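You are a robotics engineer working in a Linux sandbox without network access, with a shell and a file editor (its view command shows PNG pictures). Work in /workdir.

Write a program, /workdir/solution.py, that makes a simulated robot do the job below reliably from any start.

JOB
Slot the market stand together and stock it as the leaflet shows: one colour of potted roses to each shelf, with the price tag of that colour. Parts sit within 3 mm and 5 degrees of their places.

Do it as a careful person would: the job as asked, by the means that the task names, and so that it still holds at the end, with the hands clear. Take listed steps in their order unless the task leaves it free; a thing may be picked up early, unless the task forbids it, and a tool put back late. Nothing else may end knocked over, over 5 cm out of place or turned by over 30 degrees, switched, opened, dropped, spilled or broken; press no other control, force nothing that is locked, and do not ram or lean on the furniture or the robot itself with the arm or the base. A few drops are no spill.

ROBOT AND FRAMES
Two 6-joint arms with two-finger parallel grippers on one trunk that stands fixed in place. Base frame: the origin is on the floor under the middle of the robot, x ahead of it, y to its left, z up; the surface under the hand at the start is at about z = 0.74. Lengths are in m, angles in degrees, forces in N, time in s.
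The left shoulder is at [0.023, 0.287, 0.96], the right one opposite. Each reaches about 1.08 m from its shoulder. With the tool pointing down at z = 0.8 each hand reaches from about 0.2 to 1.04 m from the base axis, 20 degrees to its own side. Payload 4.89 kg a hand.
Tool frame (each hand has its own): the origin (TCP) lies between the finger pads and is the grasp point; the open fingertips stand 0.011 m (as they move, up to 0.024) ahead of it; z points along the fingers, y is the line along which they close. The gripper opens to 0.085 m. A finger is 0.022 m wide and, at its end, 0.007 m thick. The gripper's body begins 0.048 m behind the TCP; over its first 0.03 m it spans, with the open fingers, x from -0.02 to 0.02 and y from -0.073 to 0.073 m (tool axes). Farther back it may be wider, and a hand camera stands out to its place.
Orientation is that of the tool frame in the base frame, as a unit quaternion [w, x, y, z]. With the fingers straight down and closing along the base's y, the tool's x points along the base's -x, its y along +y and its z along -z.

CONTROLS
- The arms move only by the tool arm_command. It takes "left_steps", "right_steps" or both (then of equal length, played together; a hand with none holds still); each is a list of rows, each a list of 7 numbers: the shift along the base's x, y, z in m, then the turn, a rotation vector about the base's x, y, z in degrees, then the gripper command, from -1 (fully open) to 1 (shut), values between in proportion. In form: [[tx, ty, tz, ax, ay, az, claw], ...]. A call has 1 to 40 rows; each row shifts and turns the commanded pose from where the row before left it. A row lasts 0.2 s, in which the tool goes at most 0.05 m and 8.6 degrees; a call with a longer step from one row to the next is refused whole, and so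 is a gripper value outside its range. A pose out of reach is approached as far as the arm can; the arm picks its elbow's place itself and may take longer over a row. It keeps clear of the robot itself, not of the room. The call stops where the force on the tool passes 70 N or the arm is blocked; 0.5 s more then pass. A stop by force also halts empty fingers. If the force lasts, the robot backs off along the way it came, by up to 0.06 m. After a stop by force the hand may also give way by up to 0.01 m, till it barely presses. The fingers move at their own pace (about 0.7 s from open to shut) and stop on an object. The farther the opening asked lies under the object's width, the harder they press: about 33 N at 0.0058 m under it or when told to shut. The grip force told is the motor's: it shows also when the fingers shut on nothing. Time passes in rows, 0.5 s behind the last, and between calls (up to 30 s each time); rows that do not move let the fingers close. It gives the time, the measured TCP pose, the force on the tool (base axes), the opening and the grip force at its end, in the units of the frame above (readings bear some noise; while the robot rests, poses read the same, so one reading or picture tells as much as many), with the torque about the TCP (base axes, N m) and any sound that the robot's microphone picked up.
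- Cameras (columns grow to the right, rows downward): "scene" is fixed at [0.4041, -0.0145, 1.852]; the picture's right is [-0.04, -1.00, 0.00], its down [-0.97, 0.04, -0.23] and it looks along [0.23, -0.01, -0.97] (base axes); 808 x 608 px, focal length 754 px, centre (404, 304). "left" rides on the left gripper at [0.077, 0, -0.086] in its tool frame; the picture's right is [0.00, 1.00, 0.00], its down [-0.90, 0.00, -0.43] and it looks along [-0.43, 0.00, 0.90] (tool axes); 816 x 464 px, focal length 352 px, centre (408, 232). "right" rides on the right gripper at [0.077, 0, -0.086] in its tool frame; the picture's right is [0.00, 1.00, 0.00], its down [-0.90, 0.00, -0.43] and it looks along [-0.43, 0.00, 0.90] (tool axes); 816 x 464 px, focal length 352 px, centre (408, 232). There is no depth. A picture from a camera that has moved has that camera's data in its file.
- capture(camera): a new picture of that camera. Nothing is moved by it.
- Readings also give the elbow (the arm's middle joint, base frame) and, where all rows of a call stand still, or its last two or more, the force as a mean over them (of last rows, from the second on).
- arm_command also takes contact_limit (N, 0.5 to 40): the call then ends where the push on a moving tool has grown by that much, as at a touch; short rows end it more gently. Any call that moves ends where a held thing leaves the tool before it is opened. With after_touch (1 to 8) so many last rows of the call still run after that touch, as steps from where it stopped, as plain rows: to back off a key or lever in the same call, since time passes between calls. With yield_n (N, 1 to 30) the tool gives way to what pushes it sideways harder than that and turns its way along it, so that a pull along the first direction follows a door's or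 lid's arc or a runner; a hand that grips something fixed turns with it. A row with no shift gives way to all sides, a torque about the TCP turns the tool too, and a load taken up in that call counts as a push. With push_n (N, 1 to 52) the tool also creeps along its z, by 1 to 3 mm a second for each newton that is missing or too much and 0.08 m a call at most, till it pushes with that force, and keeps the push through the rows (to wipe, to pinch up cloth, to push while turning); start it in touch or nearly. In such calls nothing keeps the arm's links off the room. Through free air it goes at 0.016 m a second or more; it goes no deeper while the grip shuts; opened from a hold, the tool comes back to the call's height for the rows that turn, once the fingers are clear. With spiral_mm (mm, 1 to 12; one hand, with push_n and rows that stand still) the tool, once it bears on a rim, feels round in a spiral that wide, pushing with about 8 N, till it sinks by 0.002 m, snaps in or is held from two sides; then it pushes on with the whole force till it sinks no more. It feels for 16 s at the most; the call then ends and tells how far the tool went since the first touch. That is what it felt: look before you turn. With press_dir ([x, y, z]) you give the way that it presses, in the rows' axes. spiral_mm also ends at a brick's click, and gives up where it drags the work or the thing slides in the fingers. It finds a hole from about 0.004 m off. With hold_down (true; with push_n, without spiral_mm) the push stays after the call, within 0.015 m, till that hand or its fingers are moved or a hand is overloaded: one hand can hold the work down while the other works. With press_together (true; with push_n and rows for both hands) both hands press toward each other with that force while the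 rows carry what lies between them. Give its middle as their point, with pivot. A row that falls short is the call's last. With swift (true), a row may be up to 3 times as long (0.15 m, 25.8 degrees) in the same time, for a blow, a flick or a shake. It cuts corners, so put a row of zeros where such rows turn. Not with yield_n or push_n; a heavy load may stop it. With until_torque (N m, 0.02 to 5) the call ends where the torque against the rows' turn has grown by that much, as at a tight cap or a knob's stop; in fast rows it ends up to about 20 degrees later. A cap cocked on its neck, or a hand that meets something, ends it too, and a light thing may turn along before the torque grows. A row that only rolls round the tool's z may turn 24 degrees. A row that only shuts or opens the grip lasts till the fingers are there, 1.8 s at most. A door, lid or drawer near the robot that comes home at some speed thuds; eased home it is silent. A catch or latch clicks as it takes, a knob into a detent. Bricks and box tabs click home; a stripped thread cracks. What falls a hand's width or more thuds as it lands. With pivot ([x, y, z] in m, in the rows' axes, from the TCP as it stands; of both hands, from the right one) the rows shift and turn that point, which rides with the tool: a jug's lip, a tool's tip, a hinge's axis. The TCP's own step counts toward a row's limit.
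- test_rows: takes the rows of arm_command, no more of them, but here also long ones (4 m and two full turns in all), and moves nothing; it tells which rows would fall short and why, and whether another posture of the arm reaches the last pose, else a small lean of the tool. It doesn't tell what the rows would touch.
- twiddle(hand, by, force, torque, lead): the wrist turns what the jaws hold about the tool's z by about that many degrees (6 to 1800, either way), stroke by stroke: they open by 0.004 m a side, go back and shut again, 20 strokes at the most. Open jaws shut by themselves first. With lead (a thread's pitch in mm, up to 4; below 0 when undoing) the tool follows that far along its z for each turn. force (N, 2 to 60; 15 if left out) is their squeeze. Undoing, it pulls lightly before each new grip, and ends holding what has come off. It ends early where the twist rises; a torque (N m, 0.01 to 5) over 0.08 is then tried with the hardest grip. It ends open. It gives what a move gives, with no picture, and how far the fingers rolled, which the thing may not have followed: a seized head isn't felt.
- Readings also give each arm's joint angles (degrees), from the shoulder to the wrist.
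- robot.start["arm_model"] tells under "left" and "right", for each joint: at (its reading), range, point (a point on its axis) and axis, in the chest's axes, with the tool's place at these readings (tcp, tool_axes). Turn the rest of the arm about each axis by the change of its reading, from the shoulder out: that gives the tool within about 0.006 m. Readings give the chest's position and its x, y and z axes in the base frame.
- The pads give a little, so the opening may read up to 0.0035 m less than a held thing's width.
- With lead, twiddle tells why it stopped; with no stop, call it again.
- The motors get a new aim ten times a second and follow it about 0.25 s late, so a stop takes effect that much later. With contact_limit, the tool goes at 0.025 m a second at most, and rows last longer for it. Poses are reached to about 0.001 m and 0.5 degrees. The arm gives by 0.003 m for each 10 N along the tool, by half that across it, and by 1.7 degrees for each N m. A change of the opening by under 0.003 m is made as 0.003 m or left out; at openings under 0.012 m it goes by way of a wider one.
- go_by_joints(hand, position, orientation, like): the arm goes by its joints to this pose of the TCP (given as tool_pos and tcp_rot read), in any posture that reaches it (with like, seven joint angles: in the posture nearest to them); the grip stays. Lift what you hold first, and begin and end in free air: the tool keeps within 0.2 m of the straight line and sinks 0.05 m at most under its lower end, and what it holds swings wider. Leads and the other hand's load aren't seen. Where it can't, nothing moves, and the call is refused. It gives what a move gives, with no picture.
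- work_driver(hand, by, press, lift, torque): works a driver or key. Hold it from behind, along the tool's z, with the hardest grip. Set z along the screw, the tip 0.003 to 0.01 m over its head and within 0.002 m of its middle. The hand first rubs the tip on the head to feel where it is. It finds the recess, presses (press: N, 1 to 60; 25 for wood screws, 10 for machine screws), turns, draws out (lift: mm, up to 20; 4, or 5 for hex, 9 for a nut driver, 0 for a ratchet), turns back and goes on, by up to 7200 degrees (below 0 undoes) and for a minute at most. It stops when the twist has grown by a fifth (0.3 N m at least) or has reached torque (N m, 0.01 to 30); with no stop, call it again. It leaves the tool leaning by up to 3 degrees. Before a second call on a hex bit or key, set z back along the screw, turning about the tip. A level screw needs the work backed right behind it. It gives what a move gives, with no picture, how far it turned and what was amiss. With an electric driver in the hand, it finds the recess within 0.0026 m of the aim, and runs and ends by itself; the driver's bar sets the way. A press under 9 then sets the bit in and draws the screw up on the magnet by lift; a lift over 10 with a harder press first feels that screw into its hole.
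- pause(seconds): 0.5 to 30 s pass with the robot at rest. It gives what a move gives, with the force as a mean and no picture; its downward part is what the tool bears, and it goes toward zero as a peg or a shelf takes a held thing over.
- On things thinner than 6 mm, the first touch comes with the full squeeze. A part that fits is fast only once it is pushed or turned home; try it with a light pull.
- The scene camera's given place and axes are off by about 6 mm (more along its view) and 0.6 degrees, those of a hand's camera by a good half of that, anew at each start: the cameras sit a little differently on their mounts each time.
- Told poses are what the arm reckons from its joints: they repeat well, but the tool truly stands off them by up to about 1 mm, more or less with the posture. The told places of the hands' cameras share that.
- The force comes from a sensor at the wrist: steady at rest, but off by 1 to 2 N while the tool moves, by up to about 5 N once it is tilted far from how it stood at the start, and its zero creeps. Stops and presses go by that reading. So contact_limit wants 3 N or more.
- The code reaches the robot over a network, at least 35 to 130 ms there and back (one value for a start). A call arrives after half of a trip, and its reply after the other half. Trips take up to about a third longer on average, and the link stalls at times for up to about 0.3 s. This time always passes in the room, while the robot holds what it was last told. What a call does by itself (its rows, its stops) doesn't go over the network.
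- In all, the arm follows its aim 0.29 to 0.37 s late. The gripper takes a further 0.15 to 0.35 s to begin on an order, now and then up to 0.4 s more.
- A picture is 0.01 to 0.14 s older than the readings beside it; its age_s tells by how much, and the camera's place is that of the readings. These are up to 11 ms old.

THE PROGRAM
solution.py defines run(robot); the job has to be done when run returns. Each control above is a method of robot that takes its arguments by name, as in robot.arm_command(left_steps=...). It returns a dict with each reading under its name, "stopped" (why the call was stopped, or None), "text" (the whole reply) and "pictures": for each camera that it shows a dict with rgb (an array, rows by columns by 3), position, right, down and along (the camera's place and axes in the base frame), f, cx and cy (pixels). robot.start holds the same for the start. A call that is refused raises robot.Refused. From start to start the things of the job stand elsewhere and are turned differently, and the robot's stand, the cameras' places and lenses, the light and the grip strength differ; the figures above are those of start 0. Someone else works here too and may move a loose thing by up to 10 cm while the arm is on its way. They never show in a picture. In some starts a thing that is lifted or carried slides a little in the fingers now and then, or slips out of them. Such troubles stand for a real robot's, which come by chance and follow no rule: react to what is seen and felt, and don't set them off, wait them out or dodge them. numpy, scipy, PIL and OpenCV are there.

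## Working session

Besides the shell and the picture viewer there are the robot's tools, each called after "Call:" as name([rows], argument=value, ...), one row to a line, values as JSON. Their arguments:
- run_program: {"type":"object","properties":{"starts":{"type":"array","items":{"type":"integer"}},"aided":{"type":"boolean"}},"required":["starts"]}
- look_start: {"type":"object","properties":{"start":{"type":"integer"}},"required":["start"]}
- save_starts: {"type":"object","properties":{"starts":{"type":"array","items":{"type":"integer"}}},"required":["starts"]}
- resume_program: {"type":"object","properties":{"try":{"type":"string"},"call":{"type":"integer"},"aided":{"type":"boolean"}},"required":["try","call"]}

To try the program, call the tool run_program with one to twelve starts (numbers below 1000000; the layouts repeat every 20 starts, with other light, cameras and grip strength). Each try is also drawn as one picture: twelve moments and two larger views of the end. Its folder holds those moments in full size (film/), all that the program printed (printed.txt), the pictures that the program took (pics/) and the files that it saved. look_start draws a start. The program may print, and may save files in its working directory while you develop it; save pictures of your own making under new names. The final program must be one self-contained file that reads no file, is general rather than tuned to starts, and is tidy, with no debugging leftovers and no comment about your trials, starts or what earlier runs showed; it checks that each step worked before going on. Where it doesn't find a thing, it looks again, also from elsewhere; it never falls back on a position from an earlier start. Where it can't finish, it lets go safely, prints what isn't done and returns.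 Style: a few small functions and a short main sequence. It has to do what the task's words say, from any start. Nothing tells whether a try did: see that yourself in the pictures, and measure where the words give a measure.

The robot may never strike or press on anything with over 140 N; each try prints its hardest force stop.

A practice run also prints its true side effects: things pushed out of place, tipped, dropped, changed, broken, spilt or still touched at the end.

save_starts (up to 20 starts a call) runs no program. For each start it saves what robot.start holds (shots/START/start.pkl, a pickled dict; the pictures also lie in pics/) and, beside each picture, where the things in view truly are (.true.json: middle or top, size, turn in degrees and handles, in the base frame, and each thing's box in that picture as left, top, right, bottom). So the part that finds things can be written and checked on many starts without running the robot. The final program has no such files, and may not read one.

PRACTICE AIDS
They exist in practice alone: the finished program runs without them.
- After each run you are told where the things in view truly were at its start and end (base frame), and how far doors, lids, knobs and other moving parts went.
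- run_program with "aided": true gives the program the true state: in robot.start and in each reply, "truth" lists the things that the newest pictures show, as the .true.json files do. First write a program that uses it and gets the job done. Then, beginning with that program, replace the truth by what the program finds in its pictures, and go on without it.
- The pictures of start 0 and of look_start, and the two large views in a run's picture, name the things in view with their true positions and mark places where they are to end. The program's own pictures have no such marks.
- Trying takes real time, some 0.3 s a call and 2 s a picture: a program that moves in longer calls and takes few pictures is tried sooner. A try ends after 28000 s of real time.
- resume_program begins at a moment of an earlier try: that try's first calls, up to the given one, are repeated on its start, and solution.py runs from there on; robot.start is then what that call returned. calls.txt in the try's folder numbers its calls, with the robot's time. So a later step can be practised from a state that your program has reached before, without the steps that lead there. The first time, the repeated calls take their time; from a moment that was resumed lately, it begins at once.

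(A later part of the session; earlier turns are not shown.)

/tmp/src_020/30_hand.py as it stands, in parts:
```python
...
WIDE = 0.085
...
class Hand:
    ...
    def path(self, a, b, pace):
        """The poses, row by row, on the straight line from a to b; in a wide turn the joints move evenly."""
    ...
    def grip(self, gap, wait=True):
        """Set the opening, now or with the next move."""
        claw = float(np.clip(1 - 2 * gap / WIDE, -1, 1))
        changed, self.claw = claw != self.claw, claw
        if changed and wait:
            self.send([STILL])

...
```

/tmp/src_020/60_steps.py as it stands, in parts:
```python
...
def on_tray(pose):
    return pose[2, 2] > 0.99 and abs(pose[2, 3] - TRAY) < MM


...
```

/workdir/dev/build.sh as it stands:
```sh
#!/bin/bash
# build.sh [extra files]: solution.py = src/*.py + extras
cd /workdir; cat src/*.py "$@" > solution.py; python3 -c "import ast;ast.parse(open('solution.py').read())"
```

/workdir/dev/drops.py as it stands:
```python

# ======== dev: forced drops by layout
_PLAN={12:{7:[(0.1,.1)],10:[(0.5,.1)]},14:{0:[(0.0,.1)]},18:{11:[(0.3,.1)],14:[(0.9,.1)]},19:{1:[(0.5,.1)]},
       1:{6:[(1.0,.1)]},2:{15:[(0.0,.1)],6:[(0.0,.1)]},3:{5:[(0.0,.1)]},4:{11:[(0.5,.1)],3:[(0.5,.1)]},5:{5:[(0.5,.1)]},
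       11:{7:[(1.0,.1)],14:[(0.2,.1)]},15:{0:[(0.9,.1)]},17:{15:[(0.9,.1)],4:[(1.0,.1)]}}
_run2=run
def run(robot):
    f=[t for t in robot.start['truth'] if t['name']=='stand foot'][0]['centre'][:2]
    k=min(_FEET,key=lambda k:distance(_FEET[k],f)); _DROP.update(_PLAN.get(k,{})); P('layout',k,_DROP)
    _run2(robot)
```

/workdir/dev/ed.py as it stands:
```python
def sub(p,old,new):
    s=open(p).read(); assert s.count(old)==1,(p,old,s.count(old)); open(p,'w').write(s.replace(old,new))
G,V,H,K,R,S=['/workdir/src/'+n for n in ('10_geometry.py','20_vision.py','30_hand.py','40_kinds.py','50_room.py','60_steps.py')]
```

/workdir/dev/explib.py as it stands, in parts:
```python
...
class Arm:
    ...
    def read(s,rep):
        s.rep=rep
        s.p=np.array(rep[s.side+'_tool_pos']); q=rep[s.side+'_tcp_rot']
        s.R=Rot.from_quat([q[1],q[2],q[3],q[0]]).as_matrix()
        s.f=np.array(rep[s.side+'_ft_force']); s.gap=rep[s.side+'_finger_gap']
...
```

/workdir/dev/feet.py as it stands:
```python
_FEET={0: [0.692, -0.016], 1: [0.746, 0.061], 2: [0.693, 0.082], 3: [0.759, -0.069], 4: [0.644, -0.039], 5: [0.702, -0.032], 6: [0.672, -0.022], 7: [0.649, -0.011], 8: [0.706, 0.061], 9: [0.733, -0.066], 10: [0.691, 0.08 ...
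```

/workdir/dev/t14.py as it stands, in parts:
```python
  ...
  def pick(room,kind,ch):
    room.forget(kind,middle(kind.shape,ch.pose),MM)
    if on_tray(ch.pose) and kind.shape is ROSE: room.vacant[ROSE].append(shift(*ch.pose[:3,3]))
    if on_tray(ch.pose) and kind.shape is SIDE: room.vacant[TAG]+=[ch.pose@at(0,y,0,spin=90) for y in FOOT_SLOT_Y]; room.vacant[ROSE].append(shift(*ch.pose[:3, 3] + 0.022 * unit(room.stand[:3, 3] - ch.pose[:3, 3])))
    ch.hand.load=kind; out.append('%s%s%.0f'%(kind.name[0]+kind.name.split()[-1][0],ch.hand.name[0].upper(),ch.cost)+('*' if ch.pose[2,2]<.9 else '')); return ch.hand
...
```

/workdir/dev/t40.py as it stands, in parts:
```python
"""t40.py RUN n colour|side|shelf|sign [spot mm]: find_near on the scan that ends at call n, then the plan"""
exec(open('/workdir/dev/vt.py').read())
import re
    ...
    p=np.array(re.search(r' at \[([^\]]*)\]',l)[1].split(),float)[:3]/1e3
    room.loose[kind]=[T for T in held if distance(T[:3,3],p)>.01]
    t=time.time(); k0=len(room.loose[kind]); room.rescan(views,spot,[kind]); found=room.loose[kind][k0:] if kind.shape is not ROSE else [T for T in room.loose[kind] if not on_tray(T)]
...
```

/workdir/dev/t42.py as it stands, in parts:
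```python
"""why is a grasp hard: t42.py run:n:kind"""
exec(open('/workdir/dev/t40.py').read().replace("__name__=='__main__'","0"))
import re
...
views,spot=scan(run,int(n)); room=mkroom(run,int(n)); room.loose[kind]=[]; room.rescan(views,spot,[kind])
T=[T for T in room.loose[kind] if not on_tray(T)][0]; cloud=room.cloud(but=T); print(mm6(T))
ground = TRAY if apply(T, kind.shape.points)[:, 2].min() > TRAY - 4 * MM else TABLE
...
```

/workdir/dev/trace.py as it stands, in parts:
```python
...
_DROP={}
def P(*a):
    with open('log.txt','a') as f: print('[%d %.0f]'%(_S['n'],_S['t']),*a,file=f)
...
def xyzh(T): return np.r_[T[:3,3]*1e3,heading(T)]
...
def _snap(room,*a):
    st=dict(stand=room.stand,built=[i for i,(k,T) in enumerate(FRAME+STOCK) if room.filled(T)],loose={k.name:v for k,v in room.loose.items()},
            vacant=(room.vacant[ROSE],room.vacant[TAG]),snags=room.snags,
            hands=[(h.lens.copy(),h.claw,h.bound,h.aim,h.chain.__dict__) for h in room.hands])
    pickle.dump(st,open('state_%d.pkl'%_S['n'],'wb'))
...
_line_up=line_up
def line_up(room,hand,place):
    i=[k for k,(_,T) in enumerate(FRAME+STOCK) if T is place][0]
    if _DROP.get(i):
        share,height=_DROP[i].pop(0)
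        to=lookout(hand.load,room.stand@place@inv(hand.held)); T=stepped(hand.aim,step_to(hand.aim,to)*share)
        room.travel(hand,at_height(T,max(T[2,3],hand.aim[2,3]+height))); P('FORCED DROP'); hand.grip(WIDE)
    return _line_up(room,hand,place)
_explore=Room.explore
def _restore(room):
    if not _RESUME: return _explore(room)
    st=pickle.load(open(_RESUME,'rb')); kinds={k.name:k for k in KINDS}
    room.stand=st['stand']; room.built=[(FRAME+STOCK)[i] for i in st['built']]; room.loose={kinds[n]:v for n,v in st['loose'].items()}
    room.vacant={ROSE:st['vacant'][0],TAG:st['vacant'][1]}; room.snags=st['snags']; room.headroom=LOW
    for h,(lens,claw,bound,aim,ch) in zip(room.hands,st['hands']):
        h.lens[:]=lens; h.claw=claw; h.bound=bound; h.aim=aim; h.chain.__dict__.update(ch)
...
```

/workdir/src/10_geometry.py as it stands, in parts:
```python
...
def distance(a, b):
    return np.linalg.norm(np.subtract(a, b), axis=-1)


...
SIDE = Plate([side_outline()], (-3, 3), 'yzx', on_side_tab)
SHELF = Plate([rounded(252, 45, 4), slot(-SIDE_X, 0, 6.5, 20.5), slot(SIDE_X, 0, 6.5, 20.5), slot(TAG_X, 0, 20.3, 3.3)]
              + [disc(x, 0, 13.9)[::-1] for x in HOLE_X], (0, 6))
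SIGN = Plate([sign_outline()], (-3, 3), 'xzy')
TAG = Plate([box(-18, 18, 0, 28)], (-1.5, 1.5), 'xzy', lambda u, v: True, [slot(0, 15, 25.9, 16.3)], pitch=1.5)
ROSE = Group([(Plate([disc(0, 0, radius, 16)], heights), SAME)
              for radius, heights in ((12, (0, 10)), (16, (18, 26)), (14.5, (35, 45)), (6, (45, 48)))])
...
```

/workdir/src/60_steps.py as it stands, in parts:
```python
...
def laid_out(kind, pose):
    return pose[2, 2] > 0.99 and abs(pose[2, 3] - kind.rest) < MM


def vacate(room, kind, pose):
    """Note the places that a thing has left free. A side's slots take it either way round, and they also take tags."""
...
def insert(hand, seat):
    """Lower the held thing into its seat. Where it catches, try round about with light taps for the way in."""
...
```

```bash
cd /workdir && python3 - <<'E'
import sys,re; sys.path.insert(0,'dev')
from ed import *
sub('dev/trace.py',"vacant=(room.vacant[ROSE],room.vacant[TAG]),","vacant=[room.vacant[s] for s in (ROSE,TAG,SIDE,SHELF,SIGN)],")
sub('dev/trace.py',"room.vacant={ROSE:st['vacant'][0],TAG:st['vacant'][1]};","room.vacant.update(zip((ROSE,TAG,SIDE,SHELF,SIGN),st['vacant']));")
sub('dev/vt.py',"room.vacant={ROSE:st['vacant'][0],TAG:st['vacant'][1]};","room.vacant.update(zip((ROSE,TAG,SIDE,SHELF,SIGN),st['vacant']));")
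for f in ('t14','t32','t34'):
    p=f'dev/{f}.py'; L=open(p).read().split('\n'); out=[]; done=False
    for l in L:
        if 'if on_tray(ch.pose)' in l:
            if not done: out.append(l[:len(l)-len(l.lstrip())]+'if laid_out(kind,ch.pose): vacate(room,kind,ch.pose)'); done=True
        else: out.append(l)
    open(p,'w').write('\n'.join(out))
for f in ('t40','t42'):
    p=f'dev/{f}.py'; s=open(p).read().replace('on_tray(T)','laid_out(kind,T)'); open(p,'w').write(s)
sub('dev/t40.py',"""    room.loose[kind]=[T for T in held if""","""    for T in held:
        if distance(T[:3,3],p)<=.01 and laid_out(kind,T) and kind.colour=='wood': vacate(room,kind,T)
    room.loose[kind]=[T for T in held if""")
sub('dev/t42.py',"T=[T for T in room.loose[kind] if not laid_out(kind,T)][0]","T=[T for T in room.loose[kind] if not laid_out(kind,T)][0]")
E
(python3 dev/t14.py 0 1 2 3 4 5 6 7 8 9 > /tmp/a.txt 2>&1 &) ; timeout 550 python3 dev/t14.py 10 11 12 13 14 15 16 17 18 19 > /tmp/b.txt 2>&1; sleep 5; cat /tmp/a.txt /tmp/b.txt
```

```text
0 yaw -77 ssR0 ssR0 ssL0 ssL0 ssL0 ssL0 prR0 ptR3 prR1 prR1 rrR0 rtR3 rrR1 rrR1 yrR0 ytR3 yrR1 yellow rose: seen maxT 1.8
1 yaw 8 ssR1 ssR3 ssL0 ssL0 ssL0 ssL0 prR1 ptR5 prR1 prR1 rrR0 rtR5 rrR1 rrR1 yrR0 ytR4 yrR1 yellow rose: seen maxT 2.4
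2 yaw -11 ssR0 ssR1 ssL0 ssL0 ssL0 ssL0 prR0 ptR4 prR1 prR2 rrR0 rtR3 rrR1 rrR3* yrR0 ytR3 yrR1 yellow rose: seen maxT 1.8
3 yaw -82 ssR0 ssR0 ssL0 ssL0 ssL1 ssL1 prR0 ptR3 prR1 prR1 rrR0 rtR3 rrR1 rrR1 yrR0 ytR3 yrR1 yellow rose: seen maxT 1.9
4 yaw 5 ssR1 ssR1 ssL0 ssL0 ssL0 ssL0 prR0 ptR3 prR1 prR8* ->up prR1 rrR0 rtR3 rrR1 rrR1 yrR0 ytR3 yrR1 yellow rose: seen maxT 7.0
5 yaw -91 ssR0 ssR0 ssL0 ssL0 ssL0 ssL0 prR0 ptR1 ->up ptR3 prR1 prR1 rrR0 rtR3 rrR1 rrR1 yrR0 ytR3 yrR1 yellow rose: seen maxT 1.7
6 yaw -84 ssR0 ssR0 ssL0 ssL0 ssL0 ssL0 prR0 ptR3 prR1 prR1 rrR0 rtR3 rrR1 rrR1 yrR0 ytR3 yrR1 yellow rose: seen maxT 1.6
7 yaw -84 ssR0 ssR0 ssL0 ssL0 ssL0 ssL0 prR0 ptR3 prR1 prR1 rrR0 rtR3 rrR1 rrR1 yrR0 ytR3 yrR1 yellow rose: seen maxT 1.8
8 yaw -0 ssR0 ssR1 ssL0 ssL0 ssL0 ssL0 prR0 ptR4 prR1 prR1 rrR0 rtR3 rrR1 rrR1 yrR0 ytR3 yrR1 yellow rose: seen maxT 2.1
9 yaw -85 ssR0 ssR0 ssL0 ssL0 ssL0 ssL1 prR0 ptR3 prR1 prR1 rrR0 rtR3 rrR1 rrR1 yrR0 ytR3 yrR1 yellow rose: seen maxT 1.9
10 yaw -88 ssR1 ssR0 ssL0 ssL0 ssL0 ssL0 prR0 ptR3 prR1 prR2 rrR0 rtR3 rrR1 rrR1 yrR0 ytR3 yrR1 yellow rose: seen maxT 3.1
11 yaw -92 ssR0 ssR0 ssL1 ssL1 ssL3 ssL3 prR0 ptR8 prR1 prR8* ->up prR1 rrR0 rtR3 rrR1 rrR1 yrR0 ytR3 yrR1 yellow rose: seen maxT 11.0
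12 yaw -91 ssR1 ssR0 ssL0 ssL0 ssL1 ssL2 prR0 ptR3 prR1 prR2 rrR0 rtR3 rrR1 rrR1 yrR0 ytR3 yrR1 yellow rose: seen maxT 3.8
13 yaw -90 ssR0 ssR0 ssL1 ssL1 ssL1 ssL1 prR0 ptR1 ->up ptR3 prR1 prR7* ->up prR1 rrR0 rtR3 rrR1 rrR1 yrR0 ytR3 yrR1 yellow rose: seen maxT 7.5
14 yaw -90 ssR0 ssR0 ssL1 ssL1 ssL1 ssL1 prR0 ptR1 ->up ptR3 prR1 prR1 rrR0 rtR3 rrR1 rrR1 yrR0 ytR3 yrR1 yellow rose: seen maxT 1.9
15 yaw -92 ssR0 ssR0 ssL1 ssL1 ssL1 ssL1 prR0 ptR6 prR1 prR1 rrR0 rtR3 rrR1 rrR7* ->ly rrR5* yrR0 ytR3 yrR1 yellow rose: seen maxT 24.4
16 yaw -99 ssR0 ssR0 ssL1 ssL1 ssL1 ssL2 prR0 ptR6 prR1 prR1 rrR0 rtR3 rrR1 rrR1 yrR0 ytR3 yrR1 yellow rose: seen maxT 1.7
17 yaw -87 ssR0 ssR0 ssL0 ssL0 ssL0 ssL0 prR0 ptR3 prR1 prR1 rrR0 rtR3 rrR1 rrR1 yrR0 ytR3 yrR3* yellow rose: seen maxT 2.3
18 yaw -90 ssR0 ssR0 ssL0 ssL1 ssL2 ssL2 prR0 ptR1 ->up ptR3 prR1 prR1 rrR0 rtR3 rrR1 rrR5* ->ly rrR5* yrR0 ytR3 yrR1 yellow rose: seen maxT 44.7
19 yaw -90 ssR0 ssR0 ssL1 ssL1 ssL1 ssL1 prR0 ptR3 prR1 prR1 rrR0 rtR3 rrR1 rrR1 yrR0 ytR3 yrR1 yellow rose: seen maxT 2.0
```

```bash
cd /workdir && (timeout 560 python3 dev/t34.py 0 2 4 11 14 19 > /tmp/a.txt 2>&1 &) ; timeout 560 python3 dev/t40.py 020_12:130:purple-tag 020_19:73:side 020_44:143:shelf 020_43:107:sign 020_42:335:yellow-rose > /tmp/b.txt 2>&1; sleep 5; cat /tmp/a.txt /tmp/b.txt
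```

```text
0 yaw -77 side:R3>R5>R0,R3>R3,R3>R0,L4>R3 side:X,R3>R3,R6>R0,R5>L5>R2 sign:X,X,X,X
2 yaw -11 side:R4>L5>R0,X,L2>R0,X side:R4>R6>R1,X,R4>R1,X sign:L3,L2,X,L3
4 yaw 5 side:R4>R1,R3>R1,R3>R1,X side:R4>R6>R1,R3>R1,R3>R1,R4>R1 sign:X,X,X,X
11 yaw -92 side:R3>R5>R0,R3>R2,R5>R0,R2>R3>R2 side:R3>R5>R0,R3>R2,R5>R0,X sign:R5,R4,R5,R4
14 yaw -90 side:R3>R4>R0,R3>R2,R4>R0,L5>R2 side:R3>R4>R0,R3>R2,R4>R0,R4>R6>R2 sign:X,X,X,X
020_12:130:purple-tag [array([ 892., -257.,  759.,   70.,   70.,   68.])] 4s
     right 3.0 grasp [  0.  21.  21. -69. -69. -69.] tool [ 913. -257.  779.   -0.    1.   -1.]
     -> [ 832. -429.  760.   84.  -37.  -37.]
     right 4.1 grasp [  0.  22.  28. -35.  35.  85.] tool [ 812. -448.  781.   17.  -43.   41.]
     -> [ 822. -438.  758.    0.    0.   -2.]
     right 3.0 grasp [ 0.  0. 39.  0. -0. 90.] tool [ 822. -438.  797.    0.   -0.   88.] 19s
020_19:73:side [array([ 584., -449.,  743.,   58.,   75.,  -59.])] 13s
     right 3.2 grasp [ -22.   76.  119. -152.    0.   97.] tool [ 687. -545.  765.  -23.   18.  103.]
     -> [627.  90. 761.  69.  69. -69.]
     left 3.6 grasp [-22.  76. 117.   0. -65.   0.] tool [703. -28. 783.  20.  20. -88.]
     -> [ 581. -396.  758.    0.    0.  -86.]
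     right 0.0 grasp [  0.  29. 104.   0.  -0.  90.] tool [ 610. -394.  862.    0.   -0.    4.] 4s
020_44:143:shelf [array([606.,  76., 752.,  31.,   1.,   4.])] 27s
     left 22.7 grasp [40.  0. 22.  0. -0.  0.] tool [646.  68. 771.  31.   1.   4.] 5s
020_43:107:sign [array([723.,  90., 745.,  66.,   1.,   5.])] 20s
     right 24.8 grasp [  0. -18.  24.  90.  -0.  -0.] tool [ 724.   75.  772.    4.  -36. -172.] 0s
020_42:335:yellow-rose [array([ 533., -332.,  756., -127.,    0.,  127.]), array([1036., -360.,  788.,    0.,  180.,    0.])] 1s
     right 5.8 grasp [  0. -14.  34.  39.  39. -84.] tool [ 500. -332.  770.   -0.  -40.   -0.] 0s
```

```bash
cd /workdir && cat /tmp/a.txt | tail -2; python3 - <<'E'
import sys,re; sys.path.insert(0,'dev')
from ed import *
sub('dev/trace.py',"""        share,height=_DROP[i].pop(0)
""","""        share,height=_DROP[i].pop(0)
        if height is None:
            def send(steps,**o):
                del hand.send
                hand.send(steps[:max(1,int(round(share*len(steps))))]); P('FORCED DROP at',xyzh(hand.pose).round()); hand.grip(WIDE)
            hand.send=send
            return _line_up(room,hand,place)
""")
open('dev/drops.py','w').write('''
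# ======== dev: forced drops by layout
N=None
_PLAN={12:{7:[(0.1,.1)],10:[(0.5,.1)]},2:{15:[(0.0,.1)],6:[(0.0,.1)]},19:{1:[(0.5,N)]},
       0:{0:[(0.35,N)],15:[(0.5,N)]},3:{2:[(0.3,N)],11:[(0.6,N)]},6:{4:[(0.7,N)],7:[(0.25,N)]},7:{1:[(0.7,N)],8:[(0.6,N)]},
       8:{3:[(0.15,N)],15:[(0.8,N)]},9:{0:[(0.15,N)],7:[(0.8,N)]},10:{2:[(0.6,N)],12:[(0.9,N)]},13:{3:[(0.45,N)],11:[(0.15,N)]},
       16:{1:[(0.25,N)],11:[(0.4,N)]}}
_run2=run
def run(robot):
    f=[t for t in robot.start['truth'] if t['name']=='stand foot'][0]['centre'][:2]
    k=min(_FEET,key=lambda k:distance(_FEET[k],f)); _DROP.update(_PLAN.get(k,{})); P('layout',k,_DROP)
    _run2(robot)
''')
E
dev/build.sh dev/trace.py dev/feet.py dev/drops.py; rm -rf /tmp/src_021; cp -r src /tmp/src_021
```

```text
14 yaw -90 side:R3>R4>R0,R3>R2,R4>R0,L5>R2 side:R3>R4>R0,R3>R2,R4>R0,R4>R6>R2 sign:X,X,X,X
19 yaw -90 side:R3>L3>R0,R3>R3,L4>R0,X side:R3>L3>R0,R3>R2,L3>R0,R11>R5>R2 sign:X,X,X,X
```

Call:
run_program(starts=[12,42,19,60,63,66,67,68,69,70,73,76], aided=true)

```text
start 12: the program ran to its end; ended at 266 s after 122 calls; force stops 0; side effects: none; picture: runs/021_start12/film.png
truly, at the start (base frame, m): stand foot middle [0.792, -0.042, 0.749], turned -91.0 degrees; stepped side middle [0.774, -0.437, 0.837], turned -92.0 degrees; stepped side middle [0.773, -0.482, 0.837], turned -92.0 degrees; stand shelf middle [0.774, 0.35, 0.773], turned -6.0 degrees; potted rose middle [0.796, -0.287, 0.782], turned 155.0 degrees; potted rose middle [0.704, -0.374, 0.782], turned 145.0 degrees; potted rose middle [0.64, -0.458, 0.782], turned -85.0 degrees; price tag middle [0.881, -0.332, 0.767], turned -92.0 degrees; stand shelf middle [0.767, 0.277, 0.773], turned -6.0 degrees; potted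 rose middle [0.631, -0.389, 0.782], turned 132.0 degrees; potted rose middle [0.848, -0.257, 0.782], turned -85.0 degrees; potted rose middle [0.813, -0.354, 0.782], turned -18.0 degrees; price tag middle [0.879, -0.394, 0.767], turned -92.0 degrees; stand shelf middle [0.76, 0.205, 0.773], turned -6.0 degrees; potted rose middle [0.734, -0.261, 0.782], turned -92.0 degrees; potted rose middle [0.629, -0.311, 0.782], turned -22.0 degrees
truly, at the end (base frame, m): stand foot middle [0.792, -0.042, 0.749], turned -91.0 degrees; stepped side middle [0.794, 0.068, 0.837], turned -91.0 degrees; stepped side middle [0.792, -0.152, 0.837], turned -91.0 degrees; stand shelf middle [0.83, -0.043, 0.859], turned -91.0 degrees; potted rose middle [0.796, -0.287, 0.782], turned 155.0 degrees; potted rose middle [0.704, -0.374, 0.782], turned 145.0 degrees; potted rose middle [0.64, -0.458, 0.782], turned -85.0 degrees; price tag middle [0.881, -0.332, 0.767], turned -92.0 degrees; stand shelf middle [0.73, -0.041, 0.787], turned -91.0 degrees; potted rose middle [0.631, -0.389, 0.782], turned 132.0 degrees; potted rose middle [0.848, -0.257, 0.782], turned -85.0 degrees; potted rose middle [0.813, -0.354, 0.782], turned -18.0 degrees; price tag middle [0.879, -0.394, 0.767], turned -92.0 degrees; stand shelf middle [0.78, -0.042, 0.823], turned -91.0 degrees; potted rose middle [0.829, -0.074, 0.868], turned -94.0 degrees; potted rose middle [0.629, -0.311, 0.782], turned -22.0 degrees
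EXC f.confirm(view, guess, (), within) for view in views) if T is not None]
                        ~~~~~~~~~~~~^^^^^^^^^^^^^^^^^^^^^^^^^
  File "solution.py", line 1580, in g
    if after: after(r,*a,**k)
              ~~~~~^^^^^^^^^^
TypeError: <lambda>() takes 5 positional arguments but 6 were given

start 42: the program ran to its end; ended at 96 s after 44 calls; force stops 0; side effects: none; picture: runs/021_start42/film.png
truly, at the start (base frame, m): stand foot middle [0.693, 0.082, 0.749], turned -11.0 degrees; stepped side middle [0.711, -0.291, 0.837], turned -86.0 degrees; stepped side middle [0.714, -0.336, 0.837], turned -86.0 degrees; stand shelf middle [0.676, 0.478, 0.773], turned 2.0 degrees; potted rose middle [0.658, -0.181, 0.782], turned -86.0 degrees; potted rose middle [0.51, -0.333, 0.756], turned 89.0 degrees; potted rose middle [0.993, -0.285, 0.764], turned -19.0 degrees; price tag middle [0.807, -0.176, 0.767], turned -86.0 degrees; stand shelf middle [0.678, 0.405, 0.773], turned 2.0 degrees; potted rose middle [0.561, -0.257, 0.782], turned -1.0 degrees; potted rose middle [0.581, -0.13, 0.782], turned 173.0 degrees; potted rose middle [0.709, -0.125, 0.782], turned -158.0 degrees; price tag middle [0.811, -0.238, 0.767], turned -86.0 degrees; stand shelf middle [0.681, 0.332, 0.773], turned 2.0 degrees; potted rose middle [0.653, -0.119, 0.782], turned -86.0 degrees; potted rose middle [0.59, -0.186, 0.782], turned -86.0 degrees
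truly, at the end (base frame, m): stand foot middle [0.693, 0.082, 0.749], turned -11.0 degrees; stepped side middle [0.711, -0.291, 0.837], turned -86.0 degrees; stepped side middle [0.714, -0.336, 0.837], turned -86.0 degrees; stand shelf middle [0.676, 0.478, 0.773], turned 2.0 degrees; potted rose middle [0.658, -0.181, 0.782], turned -86.0 degrees; potted rose middle [0.51, -0.333, 0.756], turned 89.0 degrees; potted rose middle [0.993, -0.285, 0.764], turned -19.0 degrees; price tag middle [0.807, -0.176, 0.767], turned -86.0 degrees; stand shelf middle [0.678, 0.405, 0.773], turned 2.0 degrees; potted rose middle [0.561, -0.257, 0.782], turned -1.0 degrees; potted rose middle [0.581, -0.13, 0.782], turned 173.0 degrees; potted rose middle [0.709, -0.125, 0.782], turned -158.0 degrees; price tag middle [0.811, -0.238, 0.767], turned -86.0 degrees; stand shelf middle [0.681, 0.332, 0.773], turned 2.0 degrees; potted rose middle [0.653, -0.119, 0.782], turned -86.0 degrees; potted rose middle [0.59, -0.186, 0.782], turned -86.0 degrees
EXC f.confirm(view, guess, (), within) for view in views) if T is not None]
                        ~~~~~~~~~~~~^^^^^^^^^^^^^^^^^^^^^^^^^
  File "solution.py", line 1580, in g
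    if after: after(r,*a,**k)
              ~~~~~^^^^^^^^^^
TypeError: <lambda>() takes 5 positional arguments but 6 were given

start 19: the program ran to its end; ended at 93 s after 44 calls; force stops 0; side effects: none; picture: runs/021_start19/film.png
truly, at the start (base frame, m): stand foot middle [0.628, 0.03, 0.749], turned -90.0 degrees; stepped side middle [0.579, -0.352, 0.837], turned -86.0 degrees; stepped side middle [0.582, -0.397, 0.837], turned -86.0 degrees; stand shelf middle [0.556, 0.425, 0.773], turned 8.0 degrees; potted rose middle [0.638, -0.163, 0.782], turned -173.0 degrees; potted rose middle [0.453, -0.173, 0.782], turned -2.0 degrees; potted rose middle [0.549, -0.312, 0.782], turned 145.0 degrees; price tag middle [0.676, -0.237, 0.767], turned -86.0 degrees; stand shelf middle [0.567, 0.353, 0.773], turned 8.0 degrees; potted rose middle [0.546, -0.241, 0.782], turned 6.0 degrees; potted rose middle [0.537, -0.165, 0.782], turned -78.0 degrees; potted rose middle [0.61, -0.249, 0.782], turned 104.0 degrees; price tag middle [0.68, -0.299, 0.767], turned -86.0 degrees; stand shelf middle [0.577, 0.281, 0.773], turned 8.0 degrees; potted rose middle [0.435, -0.393, 0.782], turned 21.0 degrees; potted rose middle [0.451, -0.301, 0.782], turned -27.0 degrees
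truly, at the end (base frame, m): stand foot middle [0.628, 0.03, 0.749], turned -90.0 degrees; stepped side middle [0.579, -0.352, 0.837], turned -86.0 degrees; stepped side middle [0.582, -0.397, 0.837], turned -86.0 degrees; stand shelf middle [0.556, 0.425, 0.773], turned 8.0 degrees; potted rose middle [0.638, -0.163, 0.782], turned -173.0 degrees; potted rose middle [0.453, -0.173, 0.782], turned -2.0 degrees; potted rose middle [0.549, -0.312, 0.782], turned 145.0 degrees; price tag middle [0.676, -0.237, 0.767], turned -86.0 degrees; stand shelf middle [0.567, 0.353, 0.773], turned 8.0 degrees; potted rose middle [0.546, -0.241, 0.782], turned 6.0 degrees; potted rose middle [0.537, -0.165, 0.782], turned -78.0 degrees; potted rose middle [0.61, -0.249, 0.782], turned 104.0 degrees; price tag middle [0.68, -0.299, 0.767], turned -86.0 degrees; stand shelf middle [0.577, 0.281, 0.773], turned 8.0 degrees; potted rose middle [0.435, -0.393, 0.782], turned 21.0 degrees; potted rose middle [0.451, -0.301, 0.782], turned -27.0 degrees
EXC f.confirm(view, guess, (), within) for view in views) if T is not None]
                        ~~~~~~~~~~~~^^^^^^^^^^^^^^^^^^^^^^^^^
  File "solution.py", line 1580, in g
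    if after: after(r,*a,**k)
              ~~~~~^^^^^^^^^^
TypeError: <lambda>() takes 5 positional arguments but 6 were given

start 60: the program ran to its end; ended at 98 s after 50 calls; force stops 0; side effects: none; picture: runs/021_start60/film.png
truly, at the start (base frame, m): stand foot middle [0.692, -0.016, 0.749], turned -77.0 degrees; stepped side middle [0.682, -0.396, 0.837], turned -90.0 degrees; stepped side middle [0.681, -0.441, 0.837], turned -90.0 degrees; stand shelf middle [0.658, 0.406, 0.773], turned 5.0 degrees; potted rose middle [0.637, -0.282, 0.782], turned -90.0 degrees; potted rose middle [0.569, -0.22, 0.782], turned -90.0 degrees; potted rose middle [0.695, -0.359, 0.782], turned -25.0 degrees; price tag middle [0.786, -0.288, 0.767], turned -90.0 degrees; stand shelf middle [0.664, 0.334, 0.773], turned 5.0 degrees; potted rose middle [0.569, -0.344, 0.782], turned -90.0 degrees; potted rose middle [0.823, -0.432, 0.782], turned -74.0 degrees; potted rose middle [0.705, -0.283, 0.782], turned -90.0 degrees; price tag middle [0.786, -0.35, 0.767], turned -90.0 degrees; stand shelf middle [0.67, 0.261, 0.773], turned 5.0 degrees; potted rose middle [0.637, -0.22, 0.782], turned -90.0 degrees; potted rose middle [0.54, -0.273, 0.782], turned 35.0 degrees
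truly, at the end (base frame, m): stand foot middle [0.692, -0.016, 0.749], turned -77.0 degrees; stepped side middle [0.674, -0.29, 0.807], turned -97.0 degrees; stepped side middle [0.681, -0.441, 0.837], turned -90.0 degrees; stand shelf middle [0.658, 0.406, 0.773], turned 5.0 degrees; potted rose middle [0.637, -0.282, 0.782], turned -90.0 degrees; potted rose middle [0.569, -0.22, 0.782], turned -90.0 degrees; potted rose middle [0.688, -0.377, 0.782], turned -45.0 degrees; price tag middle [0.786, -0.288, 0.767], turned -90.0 degrees; stand shelf middle [0.664, 0.334, 0.773], turned 5.0 degrees; potted rose middle [0.567, -0.351, 0.782], turned -96.0 degrees; potted rose middle [0.823, -0.432, 0.782], turned -74.0 degrees; potted rose middle [0.705, -0.282, 0.782], turned -90.0 degrees; price tag middle [0.786, -0.35, 0.767], turned -90.0 degrees; stand shelf middle [0.67, 0.261, 0.773], turned 5.0 degrees; potted rose middle [0.637, -0.22, 0.782], turned -90.0 degrees; potted rose middle [0.54, -0.273, 0.782], turned 35.0 degrees
side: it slipped out of the fingers
EXC f.confirm(view, guess, (), within) for view in views) if T is not None]
                        ~~~~~~~~~~~~^^^^^^^^^^^^^^^^^^^^^^^^^
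  File "solution.py", line 1580, in g
    if after: after(r,*a,**k)
              ~~~~~^^^^^^^^^^
TypeError: <lambda>() takes 5 positional arguments but 6 were given

start 63: the program ran to its end; ended at 350 s after 180 calls; force stops 0; side effects: none; picture: runs/021_start63/film.png
truly, at the start (base frame, m): stand foot middle [0.759, -0.069, 0.749], turned -82.0 degrees; stepped side middle [0.732, -0.446, 0.837], turned -83.0 degrees; stepped side middle [0.737, -0.491, 0.837], turned -83.0 degrees; stand shelf middle [0.721, 0.326, 0.773], turned 2.0 degrees; potted rose middle [0.674, -0.339, 0.782], turned -83.0 degrees; potted rose middle [0.599, -0.286, 0.782], turned -83.0 degrees; potted rose middle [0.699, -0.283, 0.782], turned -1.0 degrees; price tag middle [0.823, -0.327, 0.767], turned -83.0 degrees; stand shelf middle [0.724, 0.253, 0.773], turned 2.0 degrees; potted rose middle [0.58, -0.421, 0.782], turned 166.0 degrees; potted rose middle [0.588, -0.482, 0.782], turned 98.0 degrees; potted rose middle [0.742, -0.332, 0.782], turned -83.0 degrees; price tag middle [0.83, -0.389, 0.767], turned -83.0 degrees; stand shelf middle [0.727, 0.18, 0.773], turned 2.0 degrees; potted rose middle [0.752, -0.265, 0.782], turned 73.0 degrees; potted rose middle [0.576, -0.349, 0.782], turned -161.0 degrees
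truly, at the end (base frame, m): stand foot middle [0.759, -0.069, 0.749], turned -82.0 degrees; stepped side middle [0.745, 0.04, 0.837], turned -82.0 degrees; stepped side middle [0.775, -0.178, 0.837], turned -82.0 degrees; stand shelf middle [0.721, 0.304, 0.773], turned 0.0 degrees; potted rose middle [0.674, -0.339, 0.782], turned -83.0 degrees; potted rose middle [0.599, -0.286, 0.782], turned -83.0 degrees; potted rose middle [0.699, -0.283, 0.782], turned -1.0 degrees; price tag middle [0.823, -0.327, 0.767], turned -83.0 degrees; stand shelf middle [0.725, 0.259, 0.773], turned 0.0 degrees; potted rose middle [0.58, -0.421, 0.782], turned 166.0 degrees; potted rose middle [0.588, -0.482, 0.782], turned 98.0 degrees; potted rose middle [0.742, -0.332, 0.782], turned -83.0 degrees; price tag middle [0.83, -0.389, 0.767], turned -83.0 degrees; stand shelf middle [0.698, -0.078, 0.787], turned -82.0 degrees; potted rose middle [0.752, -0.265, 0.782], turned 73.0 degrees; potted rose middle [0.576, -0.349, 0.782], turned -161.0 degrees
shelf: it slipped out of the fingers
shelf: the fingers did not close on it
shelf: the fingers did not close on it
shelf: the fingers did not close on it
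shelf: the fingers did not close on it
shelf: the fingers met something
not done: shelf
not done: shelf
not done: sign
not done: purple rose
not done: purple tag
not done: purple rose
not done: purple rose
not done: red rose
not done: red tag
not done: red rose
not done: red rose
not done: yellow rose
not done: yellow tag
not done: yellow rose
not done: yellow rose

start 66: the program ran to its end; ended at 95 s after 46 calls; force stops 0; side effects: none; picture: runs/021_start66/film.png
truly, at the start (base frame, m): stand foot middle [0.672, -0.022, 0.749], turned -84.0 degrees; stepped side middle [0.635, -0.404, 0.837], turned -85.0 degrees; stepped side middle [0.639, -0.449, 0.837], turned -85.0 degrees; stand shelf middle [0.615, 0.404, 0.773], turned 5.0 degrees; potted rose middle [0.514, -0.448, 0.782], turned -77.0 degrees; potted rose middle [0.586, -0.285, 0.782], turned 90.0 degrees; potted rose middle [0.769, -0.417, 0.782], turned 116.0 degrees; price tag middle [0.729, -0.287, 0.767], turned -85.0 degrees; stand shelf middle [0.621, 0.331, 0.773], turned 5.0 degrees; potted rose middle [0.509, -0.398, 0.782], turned -80.0 degrees; potted rose middle [0.642, -0.228, 0.782], turned -85.0 degrees; potted rose middle [0.648, -0.29, 0.782], turned -85.0 degrees; price tag middle [0.734, -0.349, 0.767], turned -85.0 degrees; stand shelf middle [0.627, 0.259, 0.773], turned 5.0 degrees; potted rose middle [0.574, -0.234, 0.782], turned -85.0 degrees; potted rose middle [0.477, -0.273, 0.782], turned 178.0 degrees
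truly, at the end (base frame, m): stand foot middle [0.672, -0.022, 0.749], turned -84.0 degrees; stepped side middle [0.635, -0.404, 0.837], turned -85.0 degrees; stepped side middle [0.639, -0.449, 0.837], turned -85.0 degrees; stand shelf middle [0.615, 0.404, 0.773], turned 5.0 degrees; potted rose middle [0.514, -0.448, 0.782], turned -77.0 degrees; potted rose middle [0.586, -0.285, 0.782], turned 90.0 degrees; potted rose middle [0.769, -0.417, 0.782], turned 116.0 degrees; price tag middle [0.729, -0.287, 0.767], turned -85.0 degrees; stand shelf middle [0.621, 0.331, 0.773], turned 5.0 degrees; potted rose middle [0.509, -0.398, 0.782], turned -80.0 degrees; potted rose middle [0.642, -0.228, 0.782], turned -85.0 degrees; potted rose middle [0.648, -0.29, 0.782], turned -85.0 degrees; price tag middle [0.734, -0.349, 0.767], turned -85.0 degrees; stand shelf middle [0.627, 0.259, 0.773], turned 5.0 degrees; potted rose middle [0.574, -0.234, 0.782], turned -85.0 degrees; potted rose middle [0.477, -0.273, 0.782], turned 178.0 degrees
EXC f.confirm(view, guess, (), within) for view in views) if T is not None]
                        ~~~~~~~~~~~~^^^^^^^^^^^^^^^^^^^^^^^^^
  File "solution.py", line 1580, in g
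    if after: after(r,*a,**k)
              ~~~~~^^^^^^^^^^
TypeError: <lambda>() takes 5 positional arguments but 6 were given

start 67: the program ran to its end; ended at 95 s after 46 calls; force stops 0; side effects: none; picture: runs/021_start67/film.png
truly, at the start (base frame, m): stand foot middle [0.649, -0.011, 0.749], turned -84.0 degrees; stepped side middle [0.668, -0.388, 0.837], turned -89.0 degrees; stepped side middle [0.669, -0.433, 0.837], turned -89.0 degrees; stand shelf middle [0.641, 0.388, 0.773], turned -4.0 degrees; potted rose middle [0.615, -0.306, 0.782], turned -14.0 degrees; potted rose middle [0.543, -0.23, 0.782], turned 1.0 degrees; potted rose middle [0.803, -0.441, 0.782], turned -7.0 degrees; price tag middle [0.77, -0.278, 0.767], turned -89.0 degrees; stand shelf middle [0.636, 0.316, 0.773], turned -4.0 degrees; potted rose middle [0.694, -0.342, 0.782], turned 173.0 degrees; potted rose middle [0.687, -0.213, 0.782], turned -89.0 degrees; potted rose middle [0.671, -0.28, 0.782], turned 94.0 degrees; price tag middle [0.771, -0.34, 0.767], turned -89.0 degrees; stand shelf middle [0.63, 0.243, 0.773], turned -4.0 degrees; potted rose middle [0.619, -0.214, 0.782], turned -89.0 degrees; potted rose middle [0.553, -0.278, 0.782], turned -89.0 degrees
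truly, at the end (base frame, m): stand foot middle [0.649, -0.011, 0.749], turned -84.0 degrees; stepped side middle [0.668, -0.388, 0.837], turned -89.0 degrees; stepped side middle [0.669, -0.433, 0.837], turned -89.0 degrees; stand shelf middle [0.641, 0.388, 0.773], turned -4.0 degrees; potted rose middle [0.615, -0.306, 0.782], turned -14.0 degrees; potted rose middle [0.543, -0.23, 0.782], turned 1.0 degrees; potted rose middle [0.803, -0.441, 0.782], turned -7.0 degrees; price tag middle [0.77, -0.278, 0.767], turned -89.0 degrees; stand shelf middle [0.636, 0.316, 0.773], turned -4.0 degrees; potted rose middle [0.694, -0.342, 0.782], turned 173.0 degrees; potted rose middle [0.687, -0.213, 0.782], turned -89.0 degrees; potted rose middle [0.671, -0.28, 0.782], turned 94.0 degrees; price tag middle [0.771, -0.34, 0.767], turned -89.0 degrees; stand shelf middle [0.63, 0.243, 0.773], turned -4.0 degrees; potted rose middle [0.619, -0.214, 0.782], turned -89.0 degrees; potted rose middle [0.553, -0.278, 0.782], turned -89.0 degrees
EXC f.confirm(view, guess, (), within) for view in views) if T is not None]
                        ~~~~~~~~~~~~^^^^^^^^^^^^^^^^^^^^^^^^^
  File "solution.py", line 1580, in g
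    if after: after(r,*a,**k)
              ~~~~~^^^^^^^^^^
TypeError: <lambda>() takes 5 positional arguments but 6 were given

start 68: the program ran to its end; ended at 303 s after 142 calls; force stops 0; side effects: none; picture: runs/021_start68/film.png
truly, at the start (base frame, m): stand foot middle [0.706, 0.061, 0.749], turned 180.0 degrees; stepped side middle [0.675, -0.336, 0.837], turned -90.0 degrees; stepped side middle [0.675, -0.381, 0.837], turned -90.0 degrees; stand shelf middle [0.674, 0.448, 0.773], turned 1.0 degrees; potted rose middle [0.63, -0.223, 0.782], turned -90.0 degrees; potted rose middle [0.542, -0.148, 0.782], turned -125.0 degrees; potted rose middle [0.799, -0.363, 0.782], turned -88.0 degrees; price tag middle [0.779, -0.228, 0.767], turned -90.0 degrees; stand shelf middle [0.675, 0.375, 0.773], turned 1.0 degrees; potted rose middle [0.577, -0.302, 0.782], turned -87.0 degrees; potted rose middle [0.698, -0.161, 0.782], turned -90.0 degrees; potted rose middle [0.698, -0.223, 0.782], turned -90.0 degrees; price tag middle [0.779, -0.29, 0.767], turned -90.0 degrees; stand shelf middle [0.677, 0.302, 0.773], turned 1.0 degrees; potted rose middle [0.611, -0.164, 0.782], turned 2.0 degrees; potted rose middle [0.536, -0.231, 0.782], turned 58.0 degrees
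truly, at the end (base frame, m): stand foot middle [0.706, 0.061, 0.749], turned 180.0 degrees; stepped side middle [0.816, 0.061, 0.837], turned 0.0 degrees; stepped side middle [0.596, 0.062, 0.837], turned 0.0 degrees; stand shelf middle [0.706, 0.099, 0.859], turned 0.0 degrees; potted rose middle [0.63, -0.223, 0.782], turned -90.0 degrees; potted rose middle [0.542, -0.148, 0.782], turned -125.0 degrees; potted rose middle [0.799, -0.363, 0.782], turned -88.0 degrees; price tag middle [0.779, -0.228, 0.767], turned -90.0 degrees; stand shelf middle [0.706, 0.049, 0.823], turned 0.0 degrees; potted rose middle [0.577, -0.302, 0.782], turned -87.0 degrees; potted rose middle [0.698, -0.161, 0.782], turned -90.0 degrees; potted rose middle [0.698, -0.223, 0.782], turned -90.0 degrees; price tag middle [0.779, -0.29, 0.767], turned -90.0 degrees; stand shelf middle [0.706, -0.001, 0.787], turned 0.0 degrees; potted rose middle [0.738, 0.098, 0.868], turned 2.0 degrees; potted rose middle [0.536, -0.231, 0.782], turned 58.0 degrees
shelf: it slipped out of the fingers
EXC f.confirm(view, guess, (), within) for view in views) if T is not None]
                        ~~~~~~~~~~~~^^^^^^^^^^^^^^^^^^^^^^^^^
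  File "solution.py", line 1580, in g
    if after: after(r,*a,**k)
              ~~~~~^^^^^^^^^^
TypeError: <lambda>() takes 5 positional arguments but 6 were given

start 69: the program ran to its end; ended at 96 s after 46 calls; force stops 0; side effects: none; picture: runs/021_start69/film.png
truly, at the start (base frame, m): stand foot middle [0.733, -0.066, 0.749], turned -85.0 degrees; stepped side middle [0.676, -0.445, 0.837], turned -90.0 degrees; stepped side middle [0.676, -0.49, 0.837], turned -90.0 degrees; stand shelf middle [0.657, 0.325, 0.773], turned 3.0 degrees; potted rose middle [0.631, -0.332, 0.782], turned -90.0 degrees; potted rose middle [0.55, -0.287, 0.782], turned -71.0 degrees; potted rose middle [0.699, -0.394, 0.782], turned -90.0 degrees; price tag middle [0.78, -0.337, 0.767], turned -90.0 degrees; stand shelf middle [0.661, 0.252, 0.773], turned 3.0 degrees; potted rose middle [0.57, -0.352, 0.782], turned -92.0 degrees; potted rose middle [0.701, -0.256, 0.782], turned -11.0 degrees; potted rose middle [0.699, -0.332, 0.782], turned -90.0 degrees; price tag middle [0.78, -0.399, 0.767], turned -90.0 degrees; stand shelf middle [0.665, 0.179, 0.773], turned 3.0 degrees; potted rose middle [0.631, -0.27, 0.782], turned -90.0 degrees; potted rose middle [0.535, -0.489, 0.782], turned 138.0 degrees
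truly, at the end (base frame, m): stand foot middle [0.733, -0.066, 0.749], turned -85.0 degrees; stepped side middle [0.676, -0.445, 0.837], turned -90.0 degrees; stepped side middle [0.676, -0.49, 0.837], turned -90.0 degrees; stand shelf middle [0.657, 0.325, 0.773], turned 3.0 degrees; potted rose middle [0.631, -0.332, 0.782], turned -90.0 degrees; potted rose middle [0.55, -0.287, 0.782], turned -71.0 degrees; potted rose middle [0.699, -0.394, 0.782], turned -90.0 degrees; price tag middle [0.78, -0.337, 0.767], turned -90.0 degrees; stand shelf middle [0.661, 0.252, 0.773], turned 3.0 degrees; potted rose middle [0.57, -0.352, 0.782], turned -92.0 degrees; potted rose middle [0.701, -0.256, 0.782], turned -11.0 degrees; potted rose middle [0.699, -0.332, 0.782], turned -90.0 degrees; price tag middle [0.78, -0.399, 0.767], turned -90.0 degrees; stand shelf middle [0.665, 0.179, 0.773], turned 3.0 degrees; potted rose middle [0.631, -0.27, 0.782], turned -90.0 degrees; potted rose middle [0.535, -0.489, 0.782], turned 138.0 degrees
EXC f.confirm(view, guess, (), within) for view in views) if T is not None]
                        ~~~~~~~~~~~~^^^^^^^^^^^^^^^^^^^^^^^^^
  File "solution.py", line 1580, in g
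    if after: after(r,*a,**k)
              ~~~~~^^^^^^^^^^
TypeError: <lambda>() takes 5 positional arguments but 6 were given

start 70: the program ran to its end; ended at 572 s after 271 calls; force stops 0; side effects: none; picture: runs/021_start70/film.png
truly, at the start (base frame, m): stand foot middle [0.691, 0.082, 0.749], turned -88.0 degrees; stepped side middle [0.708, -0.3, 0.837], turned -83.0 degrees; stepped side middle [0.713, -0.345, 0.837], turned -83.0 degrees; stand shelf middle [0.677, 0.483, 0.773], turned -4.0 degrees; potted rose middle [0.66, -0.234, 0.782], turned 54.0 degrees; potted rose middle [0.551, -0.194, 0.782], turned -118.0 degrees; potted rose middle [0.739, -0.224, 0.782], turned -63.0 degrees; price tag middle [0.799, -0.181, 0.767], turned -83.0 degrees; stand shelf middle [0.673, 0.41, 0.773], turned -4.0 degrees; potted rose middle [0.59, -0.263, 0.782], turned -83.0 degrees; potted rose middle [0.718, -0.172, 0.782], turned -65.0 degrees; potted rose middle [0.567, -0.338, 0.782], turned 114.0 degrees; price tag middle [0.806, -0.242, 0.767], turned -83.0 degrees; stand shelf middle [0.668, 0.337, 0.773], turned -4.0 degrees; potted rose middle [0.56, -0.131, 0.782], turned -59.0 degrees; potted rose middle [0.602, -0.182, 0.782], turned 8.0 degrees
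truly, at the end (base frame, m): stand foot middle [0.68, 0.095, 0.749], turned -83.0 degrees; stepped side middle [0.695, -0.014, 0.837], turned -83.0 degrees; stepped side middle [0.667, 0.205, 0.837], turned -83.0 degrees; stand shelf middle [0.559, 0.08, 0.743], turned -82.0 degrees; potted rose middle [0.66, -0.234, 0.782], turned 54.0 degrees; potted rose middle [0.551, -0.194, 0.782], turned -118.0 degrees; potted rose middle [0.739, -0.224, 0.782], turned -63.0 degrees; price tag middle [0.799, -0.181, 0.767], turned -83.0 degrees; stand shelf middle [0.628, 0.232, 0.816], turned -82.0 degrees; potted rose middle [0.59, -0.263, 0.782], turned -83.0 degrees; potted rose middle [0.718, -0.172, 0.782], turned -65.0 degrees; potted rose middle [0.567, -0.338, 0.782], turned 114.0 degrees; price tag middle [0.806, -0.242, 0.767], turned -83.0 degrees; stand shelf middle [0.669, 0.351, 0.773], turned -1.0 degrees; potted rose middle [0.56, -0.131, 0.782], turned -59.0 degrees; potted rose middle [0.602, -0.182, 0.782], turned 8.0 degrees
shelf: it slipped out of the fingers
shelf: the stand is not where it was
shelf: it is not seen in the fingers
shelf: it slipped out of the fingers
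shelf: it is not where it was
not done: shelf
not done: shelf
not done: shelf
not done: sign
not done: purple rose
not done: purple tag
not done: purple rose
not done: purple rose
not done: red rose
not done: red tag
not done: red rose
not done: red rose
not done: yellow rose
not done: yellow tag
not done: yellow rose
not done: yellow rose

start 73: the program ran to its end; ended at 96 s after 44 calls; force stops 0; side effects: none; picture: runs/021_start73/film.png
truly, at the start (base frame, m): stand foot middle [0.715, -0.125, 0.749], turned -90.0 degrees; stepped side middle [0.689, -0.491, 0.837], turned -82.0 degrees; stepped side middle [0.696, -0.535, 0.837], turned -82.0 degrees; stand shelf middle [0.663, 0.275, 0.773], turned 6.0 degrees; potted rose middle [0.597, -0.67, 0.756], turned -172.0 degrees; potted rose middle [0.552, -0.334, 0.782], turned -82.0 degrees; potted rose middle [0.698, -0.453, 0.782], turned -162.0 degrees; price tag middle [0.776, -0.369, 0.767], turned -82.0 degrees; stand shelf middle [0.67, 0.203, 0.773], turned 6.0 degrees; potted rose middle [0.552, -0.505, 0.782], turned 166.0 degrees; potted rose middle [0.696, -0.385, 0.782], turned -5.0 degrees; potted rose middle [0.835, -0.494, 0.782], turned -34.0 degrees; price tag middle [0.785, -0.43, 0.767], turned -82.0 degrees; stand shelf middle [0.678, 0.13, 0.773], turned 6.0 degrees; potted rose middle [0.606, -0.347, 0.782], turned -160.0 degrees; potted rose middle [0.561, -0.395, 0.782], turned -82.0 degrees
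truly, at the end (base frame, m): stand foot middle [0.715, -0.125, 0.749], turned -90.0 degrees; stepped side middle [0.689, -0.491, 0.837], turned -82.0 degrees; stepped side middle [0.696, -0.535, 0.837], turned -82.0 degrees; stand shelf middle [0.663, 0.275, 0.773], turned 6.0 degrees; potted rose middle [0.597, -0.67, 0.756], turned -172.0 degrees; potted rose middle [0.552, -0.334, 0.782], turned -82.0 degrees; potted rose middle [0.698, -0.453, 0.782], turned -162.0 degrees; price tag middle [0.776, -0.369, 0.767], turned -82.0 degrees; stand shelf middle [0.67, 0.203, 0.773], turned 6.0 degrees; potted rose middle [0.552, -0.505, 0.782], turned 166.0 degrees; potted rose middle [0.696, -0.385, 0.782], turned -5.0 degrees; potted rose middle [0.835, -0.494, 0.782], turned -34.0 degrees; price tag middle [0.785, -0.43, 0.767], turned -82.0 degrees; stand shelf middle [0.678, 0.13, 0.773], turned 6.0 degrees; potted rose middle [0.606, -0.347, 0.782], turned -160.0 degrees; potted rose middle [0.561, -0.395, 0.782], turned -82.0 degrees
EXC f.confirm(view, guess, (), within) for view in views) if T is not None]
                        ~~~~~~~~~~~~^^^^^^^^^^^^^^^^^^^^^^^^^
  File "solution.py", line 1580, in g
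    if after: after(r,*a,**k)
              ~~~~~^^^^^^^^^^
TypeError: <lambda>() takes 5 positional arguments but 6 were given

start 76: the program ran to its end; ended at 96 s after 46 calls; force stops 0; side effects: none; picture: runs/021_start76/film.png
truly, at the start (base frame, m): stand foot middle [0.719, -0.082, 0.749], turned -99.0 degrees; stepped side middle [0.695, -0.465, 0.837], turned -86.0 degrees; stepped side middle [0.698, -0.51, 0.837], turned -86.0 degrees; stand shelf middle [0.689, 0.346, 0.773], turned -4.0 degrees; potted rose middle [0.643, -0.355, 0.782], turned -86.0 degrees; potted rose middle [0.556, -0.418, 0.782], turned 30.0 degrees; potted rose middle [0.83, -0.496, 0.782], turned -120.0 degrees; price tag middle [0.792, -0.35, 0.767], turned -86.0 degrees; stand shelf middle [0.684, 0.273, 0.773], turned -4.0 degrees; potted rose middle [0.547, -0.476, 0.782], turned 143.0 degrees; potted rose middle [0.564, -0.309, 0.782], turned -68.0 degrees; potted rose middle [0.71, -0.35, 0.782], turned -86.0 degrees; price tag middle [0.796, -0.412, 0.767], turned -86.0 degrees; stand shelf middle [0.679, 0.2, 0.773], turned -4.0 degrees; potted rose middle [0.638, -0.293, 0.782], turned -86.0 degrees; potted rose middle [0.575, -0.36, 0.782], turned -86.0 degrees
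truly, at the end (base frame, m): stand foot middle [0.719, -0.082, 0.749], turned -99.0 degrees; stepped side middle [0.695, -0.465, 0.837], turned -86.0 degrees; stepped side middle [0.698, -0.51, 0.837], turned -86.0 degrees; stand shelf middle [0.689, 0.346, 0.773], turned -4.0 degrees; potted rose middle [0.643, -0.355, 0.782], turned -86.0 degrees; potted rose middle [0.556, -0.418, 0.782], turned 30.0 degrees; potted rose middle [0.83, -0.496, 0.782], turned -120.0 degrees; price tag middle [0.792, -0.35, 0.767], turned -86.0 degrees; stand shelf middle [0.684, 0.273, 0.773], turned -4.0 degrees; potted rose middle [0.547, -0.476, 0.782], turned 143.0 degrees; potted rose middle [0.564, -0.309, 0.782], turned -68.0 degrees; potted rose middle [0.71, -0.35, 0.782], turned -86.0 degrees; price tag middle [0.796, -0.412, 0.767], turned -86.0 degrees; stand shelf middle [0.679, 0.2, 0.773], turned -4.0 degrees; potted rose middle [0.638, -0.293, 0.782], turned -86.0 degrees; potted rose middle [0.575, -0.36, 0.782], turned -86.0 degrees
EXC f.confirm(view, guess, (), within) for view in views) if T is not None]
                        ~~~~~~~~~~~~^^^^^^^^^^^^^^^^^^^^^^^^^
  File "solution.py", line 1580, in g
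    if after: after(r,*a,**k)
              ~~~~~^^^^^^^^^^
TypeError: <lambda>() takes 5 positional arguments but 6 were given
```

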